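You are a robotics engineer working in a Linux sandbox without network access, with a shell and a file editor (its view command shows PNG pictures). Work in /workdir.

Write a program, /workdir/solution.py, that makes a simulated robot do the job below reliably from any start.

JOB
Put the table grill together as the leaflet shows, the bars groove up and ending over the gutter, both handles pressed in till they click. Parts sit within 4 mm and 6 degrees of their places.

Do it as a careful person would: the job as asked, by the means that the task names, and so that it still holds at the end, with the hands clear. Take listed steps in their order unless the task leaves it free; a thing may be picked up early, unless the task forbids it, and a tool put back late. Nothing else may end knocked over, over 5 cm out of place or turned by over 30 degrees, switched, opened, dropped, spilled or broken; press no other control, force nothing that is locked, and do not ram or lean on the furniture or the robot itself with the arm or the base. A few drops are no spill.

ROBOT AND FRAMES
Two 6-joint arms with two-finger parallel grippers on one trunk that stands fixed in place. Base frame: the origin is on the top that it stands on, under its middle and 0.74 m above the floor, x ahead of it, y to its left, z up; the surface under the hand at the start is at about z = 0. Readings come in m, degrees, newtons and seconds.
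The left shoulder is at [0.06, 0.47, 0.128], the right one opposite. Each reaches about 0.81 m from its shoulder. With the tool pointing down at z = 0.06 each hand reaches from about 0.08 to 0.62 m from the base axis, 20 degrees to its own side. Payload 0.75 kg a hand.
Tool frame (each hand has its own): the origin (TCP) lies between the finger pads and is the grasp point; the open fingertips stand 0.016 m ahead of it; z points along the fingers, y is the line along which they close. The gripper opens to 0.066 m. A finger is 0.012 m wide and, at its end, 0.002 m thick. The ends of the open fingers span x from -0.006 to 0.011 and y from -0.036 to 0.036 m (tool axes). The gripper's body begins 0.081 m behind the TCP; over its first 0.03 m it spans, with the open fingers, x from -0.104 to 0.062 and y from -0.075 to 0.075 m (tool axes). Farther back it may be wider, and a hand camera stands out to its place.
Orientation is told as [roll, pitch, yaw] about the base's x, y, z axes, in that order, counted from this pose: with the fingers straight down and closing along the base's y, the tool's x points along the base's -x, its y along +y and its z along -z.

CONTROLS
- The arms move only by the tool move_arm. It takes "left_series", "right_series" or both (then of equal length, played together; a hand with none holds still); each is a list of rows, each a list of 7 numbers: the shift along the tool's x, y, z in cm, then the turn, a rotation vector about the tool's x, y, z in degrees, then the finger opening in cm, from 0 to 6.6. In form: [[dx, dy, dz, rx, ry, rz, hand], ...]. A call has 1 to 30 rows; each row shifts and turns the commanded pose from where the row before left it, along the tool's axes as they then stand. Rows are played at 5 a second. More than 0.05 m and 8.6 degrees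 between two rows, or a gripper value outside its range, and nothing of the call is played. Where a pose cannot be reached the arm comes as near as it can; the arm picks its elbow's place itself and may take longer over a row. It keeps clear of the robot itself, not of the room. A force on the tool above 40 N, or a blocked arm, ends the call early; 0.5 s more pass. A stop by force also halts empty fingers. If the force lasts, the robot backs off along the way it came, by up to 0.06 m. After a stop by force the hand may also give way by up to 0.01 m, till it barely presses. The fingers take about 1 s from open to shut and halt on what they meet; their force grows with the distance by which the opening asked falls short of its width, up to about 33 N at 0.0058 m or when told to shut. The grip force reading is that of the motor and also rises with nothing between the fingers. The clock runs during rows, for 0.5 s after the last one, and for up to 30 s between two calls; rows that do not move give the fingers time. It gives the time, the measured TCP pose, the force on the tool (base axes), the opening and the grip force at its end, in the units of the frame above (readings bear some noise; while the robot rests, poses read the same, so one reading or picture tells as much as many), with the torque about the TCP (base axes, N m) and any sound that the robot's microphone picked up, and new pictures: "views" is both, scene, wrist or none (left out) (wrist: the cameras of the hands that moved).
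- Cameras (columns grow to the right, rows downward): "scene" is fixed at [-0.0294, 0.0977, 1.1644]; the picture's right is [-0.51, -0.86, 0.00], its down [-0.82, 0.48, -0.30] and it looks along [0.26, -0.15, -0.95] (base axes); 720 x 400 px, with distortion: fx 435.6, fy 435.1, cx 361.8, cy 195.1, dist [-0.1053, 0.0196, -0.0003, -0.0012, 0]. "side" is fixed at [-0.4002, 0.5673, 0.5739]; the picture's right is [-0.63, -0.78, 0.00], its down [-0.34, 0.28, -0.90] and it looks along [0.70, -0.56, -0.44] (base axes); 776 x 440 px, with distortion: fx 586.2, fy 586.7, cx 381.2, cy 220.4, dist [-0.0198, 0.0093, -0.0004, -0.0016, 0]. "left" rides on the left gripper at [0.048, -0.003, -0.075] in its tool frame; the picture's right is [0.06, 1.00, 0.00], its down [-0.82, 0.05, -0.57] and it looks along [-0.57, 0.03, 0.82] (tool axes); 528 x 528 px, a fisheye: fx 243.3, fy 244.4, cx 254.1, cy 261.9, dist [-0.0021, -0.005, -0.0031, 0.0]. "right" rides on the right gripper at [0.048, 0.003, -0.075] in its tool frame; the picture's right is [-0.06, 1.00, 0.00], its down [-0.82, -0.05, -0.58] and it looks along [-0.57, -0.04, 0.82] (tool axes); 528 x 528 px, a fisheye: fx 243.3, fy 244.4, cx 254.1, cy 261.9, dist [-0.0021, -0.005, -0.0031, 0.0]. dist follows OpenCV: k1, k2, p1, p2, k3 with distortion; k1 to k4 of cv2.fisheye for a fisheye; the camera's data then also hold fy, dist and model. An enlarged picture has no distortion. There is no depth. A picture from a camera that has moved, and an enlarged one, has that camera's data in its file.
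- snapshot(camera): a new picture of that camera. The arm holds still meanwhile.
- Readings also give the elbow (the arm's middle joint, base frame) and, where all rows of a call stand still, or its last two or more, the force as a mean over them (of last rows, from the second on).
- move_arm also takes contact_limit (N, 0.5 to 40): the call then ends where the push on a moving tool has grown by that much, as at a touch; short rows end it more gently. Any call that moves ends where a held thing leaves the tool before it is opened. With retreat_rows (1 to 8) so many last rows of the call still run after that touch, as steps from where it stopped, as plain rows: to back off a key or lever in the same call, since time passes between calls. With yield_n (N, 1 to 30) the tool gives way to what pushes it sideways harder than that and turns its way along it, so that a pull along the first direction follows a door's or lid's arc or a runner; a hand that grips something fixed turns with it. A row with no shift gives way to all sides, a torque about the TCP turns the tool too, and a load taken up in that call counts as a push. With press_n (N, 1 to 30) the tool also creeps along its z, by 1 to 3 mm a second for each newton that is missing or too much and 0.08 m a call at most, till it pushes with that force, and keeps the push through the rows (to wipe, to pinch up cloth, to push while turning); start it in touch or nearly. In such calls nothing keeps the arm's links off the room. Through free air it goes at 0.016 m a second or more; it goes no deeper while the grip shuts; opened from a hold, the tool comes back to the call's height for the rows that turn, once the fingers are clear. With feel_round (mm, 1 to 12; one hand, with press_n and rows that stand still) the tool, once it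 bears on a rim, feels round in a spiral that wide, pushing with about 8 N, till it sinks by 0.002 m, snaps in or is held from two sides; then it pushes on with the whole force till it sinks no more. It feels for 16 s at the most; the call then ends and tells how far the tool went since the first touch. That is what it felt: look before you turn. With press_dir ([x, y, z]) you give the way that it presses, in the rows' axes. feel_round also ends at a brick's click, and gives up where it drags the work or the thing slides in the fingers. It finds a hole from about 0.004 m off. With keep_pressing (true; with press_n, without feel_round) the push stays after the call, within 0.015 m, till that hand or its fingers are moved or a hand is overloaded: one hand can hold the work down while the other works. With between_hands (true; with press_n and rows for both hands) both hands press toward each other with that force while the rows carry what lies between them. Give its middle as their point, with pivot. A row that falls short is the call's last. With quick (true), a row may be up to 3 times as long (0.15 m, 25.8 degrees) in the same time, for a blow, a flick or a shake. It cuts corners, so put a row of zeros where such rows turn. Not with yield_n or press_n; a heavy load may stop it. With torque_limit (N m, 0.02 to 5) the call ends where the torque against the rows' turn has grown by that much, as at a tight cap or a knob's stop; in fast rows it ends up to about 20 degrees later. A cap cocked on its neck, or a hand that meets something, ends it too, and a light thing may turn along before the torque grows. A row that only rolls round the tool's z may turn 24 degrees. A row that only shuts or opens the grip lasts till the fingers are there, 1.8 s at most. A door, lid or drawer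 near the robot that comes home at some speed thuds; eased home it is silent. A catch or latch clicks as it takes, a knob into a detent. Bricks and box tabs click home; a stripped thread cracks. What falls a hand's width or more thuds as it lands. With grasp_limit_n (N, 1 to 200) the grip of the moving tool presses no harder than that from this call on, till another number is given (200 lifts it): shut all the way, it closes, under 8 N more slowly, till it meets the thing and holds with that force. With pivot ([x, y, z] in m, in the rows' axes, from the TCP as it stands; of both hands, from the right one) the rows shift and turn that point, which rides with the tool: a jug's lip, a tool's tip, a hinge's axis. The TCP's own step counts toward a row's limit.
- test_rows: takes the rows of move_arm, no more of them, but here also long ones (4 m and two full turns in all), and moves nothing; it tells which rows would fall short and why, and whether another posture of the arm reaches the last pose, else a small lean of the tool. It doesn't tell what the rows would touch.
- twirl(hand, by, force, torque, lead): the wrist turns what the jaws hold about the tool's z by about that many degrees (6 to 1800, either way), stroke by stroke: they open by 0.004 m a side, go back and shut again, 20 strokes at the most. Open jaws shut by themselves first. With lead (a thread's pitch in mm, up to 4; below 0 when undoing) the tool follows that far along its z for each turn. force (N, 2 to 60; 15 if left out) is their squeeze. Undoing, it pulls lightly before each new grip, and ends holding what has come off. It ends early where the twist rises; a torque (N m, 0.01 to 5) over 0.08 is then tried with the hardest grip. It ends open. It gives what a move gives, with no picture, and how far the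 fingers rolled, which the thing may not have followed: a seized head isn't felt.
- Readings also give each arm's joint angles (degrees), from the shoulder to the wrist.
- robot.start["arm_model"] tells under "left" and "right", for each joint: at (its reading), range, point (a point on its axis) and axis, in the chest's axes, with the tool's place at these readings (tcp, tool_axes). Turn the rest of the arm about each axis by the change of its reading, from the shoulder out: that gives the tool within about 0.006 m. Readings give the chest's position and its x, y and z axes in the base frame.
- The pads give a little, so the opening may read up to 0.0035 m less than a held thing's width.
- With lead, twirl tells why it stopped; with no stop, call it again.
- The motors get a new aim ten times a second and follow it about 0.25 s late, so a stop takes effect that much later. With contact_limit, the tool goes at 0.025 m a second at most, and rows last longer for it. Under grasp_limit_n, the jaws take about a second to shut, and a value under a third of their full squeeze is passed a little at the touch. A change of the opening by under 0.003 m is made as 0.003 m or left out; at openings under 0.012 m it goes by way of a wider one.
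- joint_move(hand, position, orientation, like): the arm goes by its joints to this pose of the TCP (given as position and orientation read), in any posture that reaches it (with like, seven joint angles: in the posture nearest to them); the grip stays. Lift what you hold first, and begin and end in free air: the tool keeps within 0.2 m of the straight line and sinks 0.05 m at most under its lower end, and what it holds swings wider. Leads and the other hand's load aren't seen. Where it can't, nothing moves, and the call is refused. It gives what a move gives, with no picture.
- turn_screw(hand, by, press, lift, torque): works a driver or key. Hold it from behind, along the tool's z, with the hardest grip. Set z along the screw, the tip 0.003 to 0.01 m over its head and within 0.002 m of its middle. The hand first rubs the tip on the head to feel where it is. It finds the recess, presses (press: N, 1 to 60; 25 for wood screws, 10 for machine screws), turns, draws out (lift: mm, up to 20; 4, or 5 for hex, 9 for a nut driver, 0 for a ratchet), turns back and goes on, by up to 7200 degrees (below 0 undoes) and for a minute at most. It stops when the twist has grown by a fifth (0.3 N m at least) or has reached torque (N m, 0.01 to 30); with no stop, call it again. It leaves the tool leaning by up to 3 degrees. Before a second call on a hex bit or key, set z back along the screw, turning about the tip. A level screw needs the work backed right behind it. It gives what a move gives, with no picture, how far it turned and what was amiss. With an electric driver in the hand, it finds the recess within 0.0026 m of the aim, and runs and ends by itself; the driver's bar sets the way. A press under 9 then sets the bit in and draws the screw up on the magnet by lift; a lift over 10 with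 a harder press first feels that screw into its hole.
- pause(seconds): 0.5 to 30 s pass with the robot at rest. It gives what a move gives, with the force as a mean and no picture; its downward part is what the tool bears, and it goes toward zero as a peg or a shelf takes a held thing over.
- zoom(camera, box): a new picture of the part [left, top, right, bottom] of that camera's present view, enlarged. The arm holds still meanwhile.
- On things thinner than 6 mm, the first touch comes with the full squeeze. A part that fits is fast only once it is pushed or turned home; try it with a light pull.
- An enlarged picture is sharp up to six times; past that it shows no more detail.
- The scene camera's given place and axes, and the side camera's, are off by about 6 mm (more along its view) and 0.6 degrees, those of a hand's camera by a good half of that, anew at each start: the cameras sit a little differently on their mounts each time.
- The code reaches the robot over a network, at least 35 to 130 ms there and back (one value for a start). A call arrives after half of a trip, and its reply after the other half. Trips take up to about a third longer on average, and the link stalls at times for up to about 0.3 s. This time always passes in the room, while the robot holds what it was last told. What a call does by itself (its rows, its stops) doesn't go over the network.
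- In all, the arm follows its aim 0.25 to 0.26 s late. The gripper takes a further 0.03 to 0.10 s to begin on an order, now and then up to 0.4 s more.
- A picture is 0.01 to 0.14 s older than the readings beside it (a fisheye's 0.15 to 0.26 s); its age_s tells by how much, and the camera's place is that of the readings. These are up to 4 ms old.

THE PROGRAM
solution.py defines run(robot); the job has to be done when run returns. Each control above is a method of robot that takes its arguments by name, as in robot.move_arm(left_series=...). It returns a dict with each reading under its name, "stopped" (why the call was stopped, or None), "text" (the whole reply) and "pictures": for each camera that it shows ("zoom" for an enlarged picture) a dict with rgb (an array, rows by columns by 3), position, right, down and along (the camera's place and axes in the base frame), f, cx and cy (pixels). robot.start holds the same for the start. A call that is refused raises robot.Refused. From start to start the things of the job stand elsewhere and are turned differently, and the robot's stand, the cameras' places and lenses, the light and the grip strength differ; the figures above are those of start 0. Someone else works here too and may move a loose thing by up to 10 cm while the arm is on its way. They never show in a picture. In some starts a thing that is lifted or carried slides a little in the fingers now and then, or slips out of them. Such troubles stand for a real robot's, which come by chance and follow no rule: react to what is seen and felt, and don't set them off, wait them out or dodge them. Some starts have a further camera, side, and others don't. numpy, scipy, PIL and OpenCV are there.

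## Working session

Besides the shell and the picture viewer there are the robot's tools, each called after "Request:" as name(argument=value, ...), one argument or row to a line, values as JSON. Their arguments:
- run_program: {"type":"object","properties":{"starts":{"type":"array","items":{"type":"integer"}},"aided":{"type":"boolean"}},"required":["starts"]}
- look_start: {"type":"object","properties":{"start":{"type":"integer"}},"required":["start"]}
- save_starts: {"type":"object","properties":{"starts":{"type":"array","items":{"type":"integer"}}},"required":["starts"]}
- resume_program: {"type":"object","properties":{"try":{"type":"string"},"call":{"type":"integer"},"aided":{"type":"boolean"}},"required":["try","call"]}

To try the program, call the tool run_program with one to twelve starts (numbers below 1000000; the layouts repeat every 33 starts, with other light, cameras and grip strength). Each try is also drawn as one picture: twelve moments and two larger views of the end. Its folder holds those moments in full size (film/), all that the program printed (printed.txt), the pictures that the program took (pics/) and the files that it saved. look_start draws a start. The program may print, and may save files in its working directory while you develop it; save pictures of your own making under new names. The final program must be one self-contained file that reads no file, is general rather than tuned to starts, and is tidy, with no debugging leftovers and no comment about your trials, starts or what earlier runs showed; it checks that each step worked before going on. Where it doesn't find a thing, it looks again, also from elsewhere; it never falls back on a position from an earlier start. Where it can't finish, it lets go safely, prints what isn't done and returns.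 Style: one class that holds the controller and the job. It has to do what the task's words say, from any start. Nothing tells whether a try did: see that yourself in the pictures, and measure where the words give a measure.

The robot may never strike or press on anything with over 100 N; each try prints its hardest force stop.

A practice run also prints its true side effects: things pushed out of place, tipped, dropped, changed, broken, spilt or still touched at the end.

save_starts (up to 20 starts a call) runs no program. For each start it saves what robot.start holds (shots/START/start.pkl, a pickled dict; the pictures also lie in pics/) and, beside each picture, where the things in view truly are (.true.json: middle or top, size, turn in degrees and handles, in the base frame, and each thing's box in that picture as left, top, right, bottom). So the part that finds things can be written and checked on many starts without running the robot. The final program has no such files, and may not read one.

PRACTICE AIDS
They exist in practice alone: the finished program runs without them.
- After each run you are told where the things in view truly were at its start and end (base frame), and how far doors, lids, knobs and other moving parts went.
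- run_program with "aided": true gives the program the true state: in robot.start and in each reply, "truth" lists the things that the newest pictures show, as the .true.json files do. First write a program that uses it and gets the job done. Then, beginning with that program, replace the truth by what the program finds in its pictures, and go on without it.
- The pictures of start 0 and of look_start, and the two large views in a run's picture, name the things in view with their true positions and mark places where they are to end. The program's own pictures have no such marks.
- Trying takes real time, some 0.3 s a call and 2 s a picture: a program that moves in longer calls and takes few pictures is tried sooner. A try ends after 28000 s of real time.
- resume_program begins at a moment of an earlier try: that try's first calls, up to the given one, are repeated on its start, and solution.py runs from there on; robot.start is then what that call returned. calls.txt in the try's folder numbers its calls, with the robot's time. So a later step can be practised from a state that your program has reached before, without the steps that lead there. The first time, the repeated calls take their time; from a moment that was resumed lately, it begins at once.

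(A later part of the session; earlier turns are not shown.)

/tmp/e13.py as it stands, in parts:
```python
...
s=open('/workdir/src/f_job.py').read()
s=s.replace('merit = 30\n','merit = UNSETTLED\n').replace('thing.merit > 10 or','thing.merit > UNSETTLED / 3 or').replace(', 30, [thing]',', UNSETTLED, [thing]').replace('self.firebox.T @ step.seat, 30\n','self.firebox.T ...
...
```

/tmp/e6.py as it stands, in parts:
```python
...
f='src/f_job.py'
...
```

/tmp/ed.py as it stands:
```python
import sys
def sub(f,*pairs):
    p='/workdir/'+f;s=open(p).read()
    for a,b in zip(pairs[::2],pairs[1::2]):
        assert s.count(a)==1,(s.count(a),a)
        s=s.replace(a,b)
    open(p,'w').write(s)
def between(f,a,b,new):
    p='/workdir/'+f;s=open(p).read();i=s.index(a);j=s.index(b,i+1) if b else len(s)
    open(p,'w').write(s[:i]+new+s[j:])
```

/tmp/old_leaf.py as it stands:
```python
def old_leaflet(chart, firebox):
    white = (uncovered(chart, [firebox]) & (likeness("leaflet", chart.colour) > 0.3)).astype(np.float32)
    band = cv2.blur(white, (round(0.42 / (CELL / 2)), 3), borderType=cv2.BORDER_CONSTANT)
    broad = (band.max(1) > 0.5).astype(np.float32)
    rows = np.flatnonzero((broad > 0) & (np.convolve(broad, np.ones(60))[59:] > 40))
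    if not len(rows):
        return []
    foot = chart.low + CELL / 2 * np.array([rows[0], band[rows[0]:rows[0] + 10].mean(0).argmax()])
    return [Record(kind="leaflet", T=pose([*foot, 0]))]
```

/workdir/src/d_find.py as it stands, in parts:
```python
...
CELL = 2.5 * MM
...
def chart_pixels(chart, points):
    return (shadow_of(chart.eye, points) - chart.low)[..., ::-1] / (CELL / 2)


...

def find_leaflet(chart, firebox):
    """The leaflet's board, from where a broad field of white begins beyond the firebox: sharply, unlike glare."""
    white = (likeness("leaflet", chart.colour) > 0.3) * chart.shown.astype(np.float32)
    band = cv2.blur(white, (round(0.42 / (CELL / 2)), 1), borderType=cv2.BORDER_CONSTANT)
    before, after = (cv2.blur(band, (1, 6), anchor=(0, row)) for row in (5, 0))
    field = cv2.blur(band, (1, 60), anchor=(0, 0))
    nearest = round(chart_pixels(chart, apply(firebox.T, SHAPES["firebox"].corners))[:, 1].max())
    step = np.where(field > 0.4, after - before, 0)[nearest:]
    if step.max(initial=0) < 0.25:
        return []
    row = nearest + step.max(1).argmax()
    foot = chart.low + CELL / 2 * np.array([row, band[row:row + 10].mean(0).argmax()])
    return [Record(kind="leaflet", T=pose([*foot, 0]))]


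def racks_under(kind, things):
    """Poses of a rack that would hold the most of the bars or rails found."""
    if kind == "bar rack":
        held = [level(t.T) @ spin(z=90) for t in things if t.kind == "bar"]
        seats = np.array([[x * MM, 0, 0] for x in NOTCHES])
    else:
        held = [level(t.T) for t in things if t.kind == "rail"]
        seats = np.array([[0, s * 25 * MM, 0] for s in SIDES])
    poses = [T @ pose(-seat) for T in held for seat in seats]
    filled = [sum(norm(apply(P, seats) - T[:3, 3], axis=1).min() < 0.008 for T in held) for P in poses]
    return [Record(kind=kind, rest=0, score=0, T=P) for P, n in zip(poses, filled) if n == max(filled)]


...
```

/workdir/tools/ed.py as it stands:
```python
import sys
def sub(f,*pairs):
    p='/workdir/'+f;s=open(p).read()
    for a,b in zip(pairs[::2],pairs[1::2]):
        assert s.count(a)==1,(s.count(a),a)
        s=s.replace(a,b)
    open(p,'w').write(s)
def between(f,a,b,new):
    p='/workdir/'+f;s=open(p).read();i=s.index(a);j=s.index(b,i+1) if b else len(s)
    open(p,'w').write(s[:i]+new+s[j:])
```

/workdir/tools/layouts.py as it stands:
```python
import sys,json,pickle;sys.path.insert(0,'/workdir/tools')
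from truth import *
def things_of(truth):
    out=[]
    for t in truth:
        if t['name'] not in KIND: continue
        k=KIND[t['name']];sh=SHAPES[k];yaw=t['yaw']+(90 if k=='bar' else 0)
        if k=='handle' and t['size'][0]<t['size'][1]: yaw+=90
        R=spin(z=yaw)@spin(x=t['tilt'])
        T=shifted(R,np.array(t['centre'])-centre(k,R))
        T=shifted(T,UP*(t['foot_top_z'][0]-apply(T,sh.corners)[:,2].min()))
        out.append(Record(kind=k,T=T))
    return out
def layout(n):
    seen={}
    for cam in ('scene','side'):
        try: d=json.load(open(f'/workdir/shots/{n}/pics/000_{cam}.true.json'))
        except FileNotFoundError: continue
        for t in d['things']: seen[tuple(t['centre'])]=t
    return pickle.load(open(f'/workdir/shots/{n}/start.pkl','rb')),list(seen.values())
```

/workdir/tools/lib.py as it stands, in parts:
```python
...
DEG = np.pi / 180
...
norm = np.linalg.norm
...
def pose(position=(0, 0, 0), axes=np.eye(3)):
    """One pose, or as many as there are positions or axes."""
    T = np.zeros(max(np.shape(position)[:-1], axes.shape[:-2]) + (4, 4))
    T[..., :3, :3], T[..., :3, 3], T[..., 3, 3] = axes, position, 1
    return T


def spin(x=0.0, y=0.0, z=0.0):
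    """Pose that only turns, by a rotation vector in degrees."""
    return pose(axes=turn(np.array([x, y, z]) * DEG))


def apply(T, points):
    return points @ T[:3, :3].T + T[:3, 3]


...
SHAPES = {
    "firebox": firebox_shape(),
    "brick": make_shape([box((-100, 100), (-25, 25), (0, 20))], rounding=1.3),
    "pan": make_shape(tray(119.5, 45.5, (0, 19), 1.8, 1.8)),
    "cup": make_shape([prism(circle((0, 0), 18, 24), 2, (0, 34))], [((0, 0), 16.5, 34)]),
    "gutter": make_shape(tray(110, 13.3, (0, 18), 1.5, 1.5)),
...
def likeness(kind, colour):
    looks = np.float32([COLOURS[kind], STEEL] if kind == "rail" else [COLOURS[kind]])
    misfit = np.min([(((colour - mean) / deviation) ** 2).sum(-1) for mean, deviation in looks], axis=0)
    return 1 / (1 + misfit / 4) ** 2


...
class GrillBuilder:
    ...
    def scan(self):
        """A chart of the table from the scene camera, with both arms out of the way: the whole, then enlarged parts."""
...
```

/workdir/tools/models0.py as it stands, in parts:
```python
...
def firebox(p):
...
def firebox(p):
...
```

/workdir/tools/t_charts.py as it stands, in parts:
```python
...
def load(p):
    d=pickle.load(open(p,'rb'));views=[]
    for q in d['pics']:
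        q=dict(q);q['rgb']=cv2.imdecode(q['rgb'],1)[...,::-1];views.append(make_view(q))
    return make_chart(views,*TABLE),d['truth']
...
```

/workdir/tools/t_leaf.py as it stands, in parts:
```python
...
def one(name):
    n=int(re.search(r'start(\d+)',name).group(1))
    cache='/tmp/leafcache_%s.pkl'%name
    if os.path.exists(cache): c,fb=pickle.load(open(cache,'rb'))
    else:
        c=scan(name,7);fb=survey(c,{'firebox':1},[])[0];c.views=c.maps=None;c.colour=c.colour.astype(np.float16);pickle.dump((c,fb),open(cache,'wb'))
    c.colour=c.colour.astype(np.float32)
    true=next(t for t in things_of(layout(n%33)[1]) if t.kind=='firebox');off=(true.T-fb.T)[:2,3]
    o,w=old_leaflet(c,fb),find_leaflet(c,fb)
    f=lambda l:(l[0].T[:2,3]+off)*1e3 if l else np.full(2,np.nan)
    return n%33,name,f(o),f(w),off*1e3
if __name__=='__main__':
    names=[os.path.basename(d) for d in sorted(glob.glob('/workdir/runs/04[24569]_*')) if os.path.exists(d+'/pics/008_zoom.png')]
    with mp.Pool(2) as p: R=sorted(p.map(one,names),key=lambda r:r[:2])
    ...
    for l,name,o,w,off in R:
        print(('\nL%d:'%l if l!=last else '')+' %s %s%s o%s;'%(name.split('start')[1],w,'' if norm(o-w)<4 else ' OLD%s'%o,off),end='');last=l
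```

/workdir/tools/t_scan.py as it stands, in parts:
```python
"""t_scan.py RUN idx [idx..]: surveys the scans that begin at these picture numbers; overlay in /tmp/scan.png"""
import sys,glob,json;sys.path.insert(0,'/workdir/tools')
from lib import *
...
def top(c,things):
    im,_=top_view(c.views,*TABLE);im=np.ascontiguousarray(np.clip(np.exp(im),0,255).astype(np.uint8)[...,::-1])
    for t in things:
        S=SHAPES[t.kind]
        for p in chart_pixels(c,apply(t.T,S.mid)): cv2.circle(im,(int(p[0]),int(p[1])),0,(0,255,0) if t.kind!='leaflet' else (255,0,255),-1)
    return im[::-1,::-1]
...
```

```bash
cd /workdir && python3 - <<'EOF'
import sys;sys.path.insert(0,'tools')
from ed import *
sub('tools/t_leaf.py',"c=scan(name,7)","c=scan(name,[k for k in range(1,14) if os.path.exists('/workdir/runs/%s/pics/%03d_scene.png'%(name,k))][0])")
sub('tools/t_leaf.py',"if os.path.exists(d+'/pics/008_zoom.png')","if os.path.exists(d+'/pics/012_zoom.png')")
EOF
time OMP_NUM_THREADS=1 timeout 560 python3 tools/t_leaf.py | sed 's/\. */ /g; s/\[ */[/g; s/ *\]/]/g; s/  */ /g'
```

```text
L0: 132 [630 -59] o[-11 -9]; 165 [626 -47] o[20 -1];
L1: 133 [614 -10] o[15 5]; 166 [617 -10] o[-6 7];
L2: 134 [621 103] o[11 4]; 167 [622 103] o[17 -9];
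L3: 135 [623 48] o[-2 -8];
L4: 136 [624 4] o[-1 1]; 136 [624 4] o[-1 1]; 169 [625 10] o[14 7];
L5: 137 [621 -96] o[1 1]; 170 [622 -105] o[-0 2];
L6: 138 [612 87] o[11 -2];
L7: 139 [633 116] o[6 3];
L8: 140 [539 138] o[6 9];
L9: 141 [627 5] o[2 5];
L10: 142 [625 107] o[-10 14];
L11: 143 [620 -31] o[-2 8];
L13: 145 [567 -1] o[12 -7];
L14: 146 [630 -3] o[-2 -7];
L15: 147 [nan nan] OLD[595 -131] o[-6 -24]; 180 [nan nan] OLD[596 -130] o[-3 -6];
L16: 148 [624 2] o[7 -10];
L17: 149 [nan nan] OLD[547 83] o[-2 9];
L18: 150 [nan nan] OLD[598 -141] o[-0 -3];
L19: 151 [620 101] o[6 6]; 184 [626 101] o[-2 26];
L20: 20 [591 29] o[-17 -16]; 152 [588 25] o[-4 -7];
L21: 21 [623 -99] o[-6 1]; 153 [622 -101] o[-0 0]; 186 [623 -101] OLD[32 5] o[1 -11];
L22: 22 [622 -101] o[-4 6]; 154 [620 -101] o[14 4]; 187 [621 -101] o[19 6];
L23: 23 [609 -80] o[-1 -7]; 155 [606 -77] o[-3 -2]; 155 [606 -77] o[-3 -2]; 188 [607 -77] o[14 2];
L24: 24 [625 -49] o[1 -14]; 156 [617 -45] o[10 1];
L25: 25 [620 102] o[-10 27]; 157 [619 99] o[-3 14];
L26: 26 [610 -141] o[7 -3]; 158 [612 -138] o[-1 -16];
L27: 27 [615 115] o[4 -1]; 159 [621 107] o[4 -16]; 192 [619 107] o[-8 2];
L28: 28 [622 53] o[9 -4]; 160 [625 48] o[-8 -12];
L29: 29 [572 -44] o[3 -17]; 161 [569 -52] o[-12 20]; 194 [574 -47] o[4 17];
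L30: 30 [630 103] o[-11 -14]; 162 [623 100] o[-1 -0];
L31: 31 [576 46] o[1 1]; 163 [573 48] o[-2 -12];
L32: 32 [627 -104] o[18 12]; 164 [623 -103] o[13 -0]; 197 [625 -103] o[7 5];
real	1m9.844s
user	2m1.998s
sys	0m3.630s
```

```bash
cd /workdir && OMP_NUM_THREADS=1 python3 - <<'EOF'
import sys,pickle;sys.path.insert(0,'/workdir/tools')
from t_scan import *
np.set_printoptions(precision=2,suppress=True,linewidth=220)
ims=[]
for name in('049_start180','045_start149','044_start150','049_start186'):
    c=scan(name,7);im=top(c,[])
    w=(likeness("leaflet", c.colour) > 0.3)*c.shown
    ims.append(np.hstack([im[:230,250:950],np.repeat((w[::-1,::-1][:230,250:950]*255).astype(np.uint8)[...,None],3,2)]))
cv2.imwrite('/tmp/leafs.png',np.vstack(ims))
EOF
```

```text
(no output)
```

View /tmp/leafs.png

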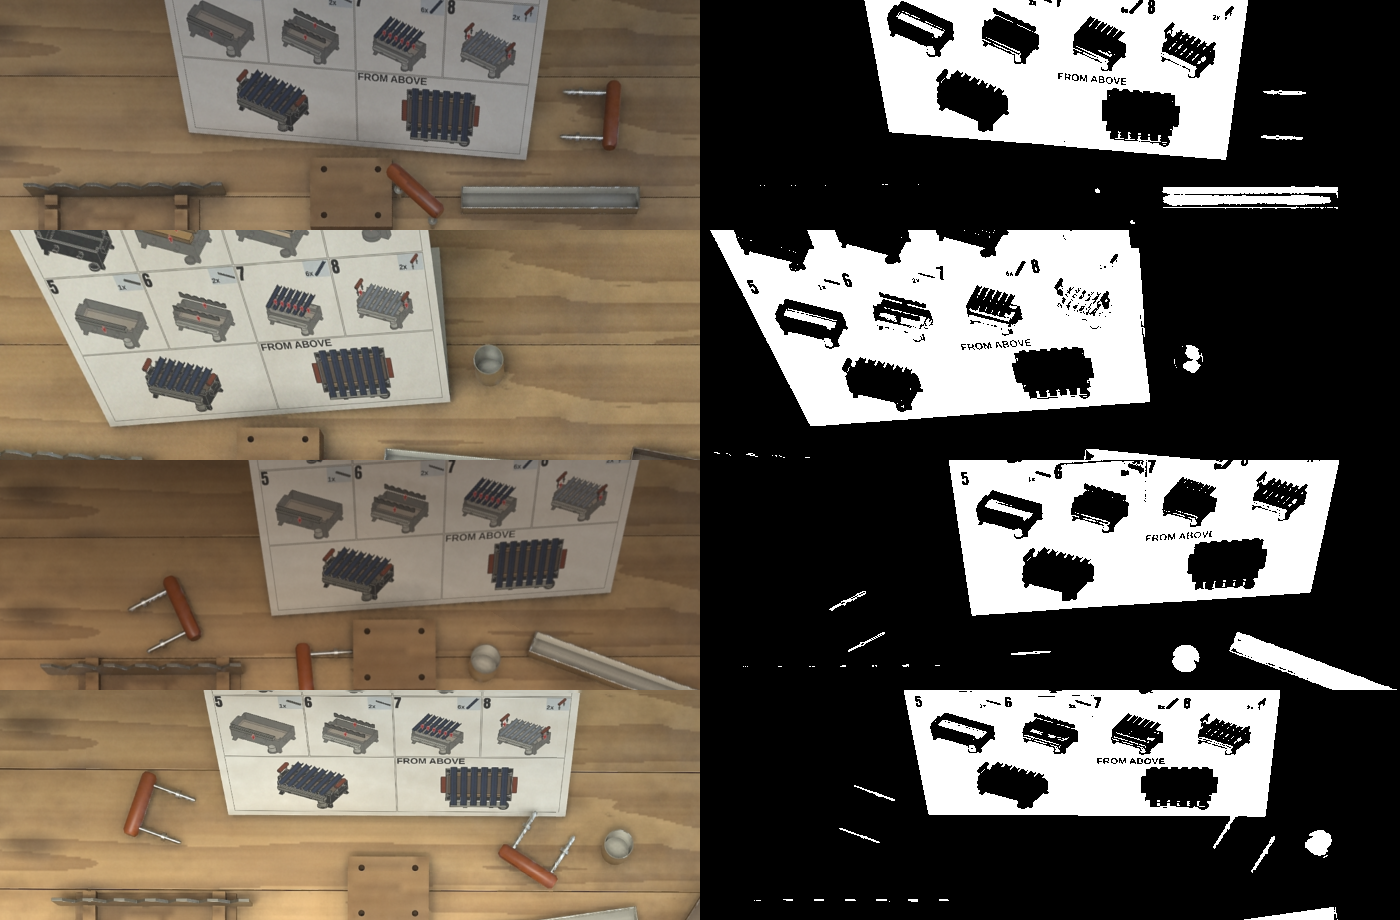

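```bash
cd /workdir && python3 - <<'EOF'
t=open('src/d_find.py').read()
a=t.index('def find_leaflet(');b=t.index('def racks_under(')
new='''def find_leaflet(chart, firebox):
    """The leaflet's board, from the sharp straight edge beyond the firebox at which a broad field of white begins."""
    white = (likeness("leaflet", chart.colour) > 0.3) * chart.shown.astype(np.float32)
    nearest, boards = round(chart_pixels(chart, apply(firebox.T, SHAPES["firebox"].corners))[:, 1].max()), []
    for yaw in range(-12, 13):
        shear = np.array([[1, 0, 0], [0, 1, 0]]) + np.tan(yaw * DEG) * np.outer([0, 1], [-1, 0, white.shape[1] / 2])
        band = cv2.warpAffine(white, shear, white.shape[::-1], flags=cv2.WARP_INVERSE_MAP)
        band = cv2.blur(band, (round(0.42 / (CELL / 2)), 1), borderType=cv2.BORDER_CONSTANT)
        before, after, field = (cv2.blur(band, (1, rows), anchor=(0, row)) for rows, row in ((6, 5), (6, 0), (60, 0)))
        steps = ((after - before) * (field > 0.4))[nearest:]
        if steps.max(initial=0) > 0.3:
            row, column = np.unravel_index(steps.argmax(), steps.shape)
            foot = chart.low + CELL / 2 * (shear @ [column, nearest + row, 1])[::-1]
            boards.append(Record(kind="leaflet", T=pose([*foot, 0]) @ spin(z=yaw), score=steps.max()))
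    return sorted(boards, key=lambda board: -board.score)[:1]


'''
open('src/d_find.py','w').write(t[:a]+new+t[b:])
import sys;sys.path.insert(0,'tools')
from ed import *
sub('tools/t_leaf.py',"f(o),f(w),off*1e3","f(o),f(w),np.array([np.degrees(np.arctan2(w[0].T[1,0],w[0].T[0,0])),100*w[0].score]) if w else 0")
sub('tools/t_leaf.py',"norm(o-w)<4","norm(o-w)<25")
EOF
python3 tools/build.py; time OMP_NUM_THREADS=1 timeout 560 python3 tools/t_leaf.py | sed 's/\. */ /g; s/\[ */[/g; s/ *\]/]/g; s/  */ /g'; OMP_NUM_THREADS=1 python3 - <<'EOF'
import sys,pickle;sys.path.insert(0,'/workdir/tools')
from t_scan import *
ims=[]
for name in('049_start180','045_start149','044_start150','049_start186'):
    c=scan(name,7);_,fb=pickle.load(open('/tmp/leafcache_%s.pkl'%name,'rb'));l=find_leaflet(c,fb)
    im=np.ascontiguousarray(top(c,[])[::-1,::-1]);p=chart_pixels(c,apply(l[0].T,SHAPES['leaflet'].corners))
    cv2.polylines(im,[cv2.convexHull(np.rint(p).astype(np.int32))],True,(255,0,255),1);ims.append(im[::-1,::-1][:230,250:950])
cv2.imwrite('/tmp/leafs.png',np.vstack([np.hstack(ims[:2]),np.hstack(ims[2:])]))
EOF
```

```text
L0: 132 [630 -54] o[0 77]; 165 [626 -49] o[0 81];
L1: 133 [613 -11] o[1 81]; 166 [617 -13] o[1 83];
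L2: 134 [621 103] o[0 83]; 167 [622 103] o[0 83];
L3: 135 [623 48] o[0 80];
L4: 136 [624 2] o[0 80]; 136 [624 2] o[0 80]; 169 [624 3] o[1 83];
L5: 137 [621 -96] o[0 78]; 170 [622 -105] o[0 82];
L6: 138 [612 87] o[0 83];
L7: 139 [633 116] o[0 79];
L8: 140 [539 136] o[0 81];
L9: 141 [627 1] o[0 80];
L10: 142 [625 107] o[0 79];
L11: 143 [620 -31] o[0 81];
L13: 145 [567 -1] o[0 79];
L14: 146 [630 -3] o[0 82];
L15: 147 [593 -44] OLD[595 -131] o[-5 83]; 180 [594 -46] OLD[596 -130] o[-5 81];
L16: 148 [624 1] o[0 83];
L17: 149 [547 64] o[4 83];
L18: 150 [599 -150] o[4 83];
L19: 151 [620 101] o[0 65]; 184 [626 97] o[0 65];
L20: 20 [590 32] o[-3 80]; 152 [587 32] o[-3 82];
L21: 21 [623 -99] o[0 81]; 153 [622 -101] o[0 79]; 186 [623 -101] OLD[32 5] o[0 81];
L22: 22 [622 -101] o[0 65]; 154 [620 -101] o[0 67]; 187 [621 -101] o[0 69];
L23: 23 [607 -80] o[-2 83]; 155 [607 -77] o[-2 80]; 155 [607 -77] o[-2 80]; 188 [607 -77] o[-1 79];
L24: 24 [625 -49] o[0 82]; 156 [617 -47] o[1 82];
L25: 25 [620 102] o[0 83]; 157 [619 98] o[0 81];
L26: 26 [610 -141] o[0 83]; 158 [612 -138] o[0 83];
L27: 27 [615 115] o[0 79]; 159 [620 108] o[-1 82]; 192 [619 107] o[0 83];
L28: 28 [622 53] o[0 79]; 160 [625 52] o[0 82];
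L29: 29 [571 -45] o[1 81]; 161 [569 -53] o[0 79]; 194 [574 -47] o[1 79];
L30: 30 [630 101] o[0 82]; 162 [623 100] o[0 82];
L31: 31 [576 51] o[0 65]; 163 [573 48] o[0 63];
L32: 32 [627 -104] o[0 83]; 164 [623 -103] o[0 79]; 197 [625 -102] o[0 78];
real	0m9.225s
user	0m15.384s
sys	0m0.442s
```

```bash
cd /workdir && ls && wc -l src/*.py && diff -r src src_048
```

```text
data
pics
runs
shots
solution.py
src
src_029
src_030
src_032
src_034
src_039
src_040
src_041
src_042
src_043
src_044
src_048
start0
tools
   360 src/a_geom.py
    81 src/b_parts.py
   188 src/c_arm.py
   386 src/d_find.py
   110 src/e_steps.py
  1128 src/f_job.py
  2253 total
diff -r src/d_find.py src_048/d_find.py
226,239c226,234
<     """The leaflet's board, from the sharp straight edge beyond the firebox at which a broad field of white begins."""
<     white = (likeness("leaflet", chart.colour) > 0.3) * chart.shown.astype(np.float32)
<     nearest, boards = round(chart_pixels(chart, apply(firebox.T, SHAPES["firebox"].corners))[:, 1].max()), []
<     for yaw in range(-12, 13):
<         shear = np.array([[1, 0, 0], [0, 1, 0]]) + np.tan(yaw * DEG) * np.outer([0, 1], [-1, 0, white.shape[1] / 2])
<         band = cv2.warpAffine(white, shear, white.shape[::-1], flags=cv2.WARP_INVERSE_MAP)
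<         band = cv2.blur(band, (round(0.42 / (CELL / 2)), 1), borderType=cv2.BORDER_CONSTANT)
<         before, after, field = (cv2.blur(band, (1, rows), anchor=(0, row)) for rows, row in ((6, 5), (6, 0), (60, 0)))
<         steps = ((after - before) * (field > 0.4))[nearest:]
<         if steps.max(initial=0) > 0.3:
<             row, column = np.unravel_index(steps.argmax(), steps.shape)
<             foot = chart.low + CELL / 2 * (shear @ [column, nearest + row, 1])[::-1]
<             boards.append(Record(kind="leaflet", T=pose([*foot, 0]) @ spin(z=yaw), score=steps.max()))
<     return sorted(boards, key=lambda board: -board.score)[:1]
---
>     """The leaflet's board, from where a broad and deep field of white begins."""
>     white = (uncovered(chart, [firebox]) & (likeness("leaflet", chart.colour) > 0.3)).astype(np.float32)
>     band = cv2.blur(white, (round(0.42 / (CELL / 2)), 3), borderType=cv2.BORDER_CONSTANT)
>     broad = (band.max(1) > 0.5).astype(np.float32)
>     rows = np.flatnonzero((broad > 0) & (np.convolve(broad, np.ones(60))[59:] > 40))
>     if not len(rows):
>         return []
>     foot = chart.low + CELL / 2 * np.array([rows[0], band[rows[0]:rows[0] + 10].mean(0).argmax()])
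>     return [Record(kind="leaflet", T=pose([*foot, 0]))]
diff -r src/f_job.py src_048/f_job.py
378,379c378,379
<         leaflet = leaflet or find_leaflet(chart, self.firebox)
<         found = self.list_things(chart, leaflet + [self.firebox, *self.placed.values()], kind)
---
>         known = (leaflet or find_leaflet(chart, self.firebox)) + [self.firebox, *self.placed.values()]
>         found = self.list_things(chart, known, kind)
387c387
<             for thing in leaflet + found:
---
>             for thing in found:
```

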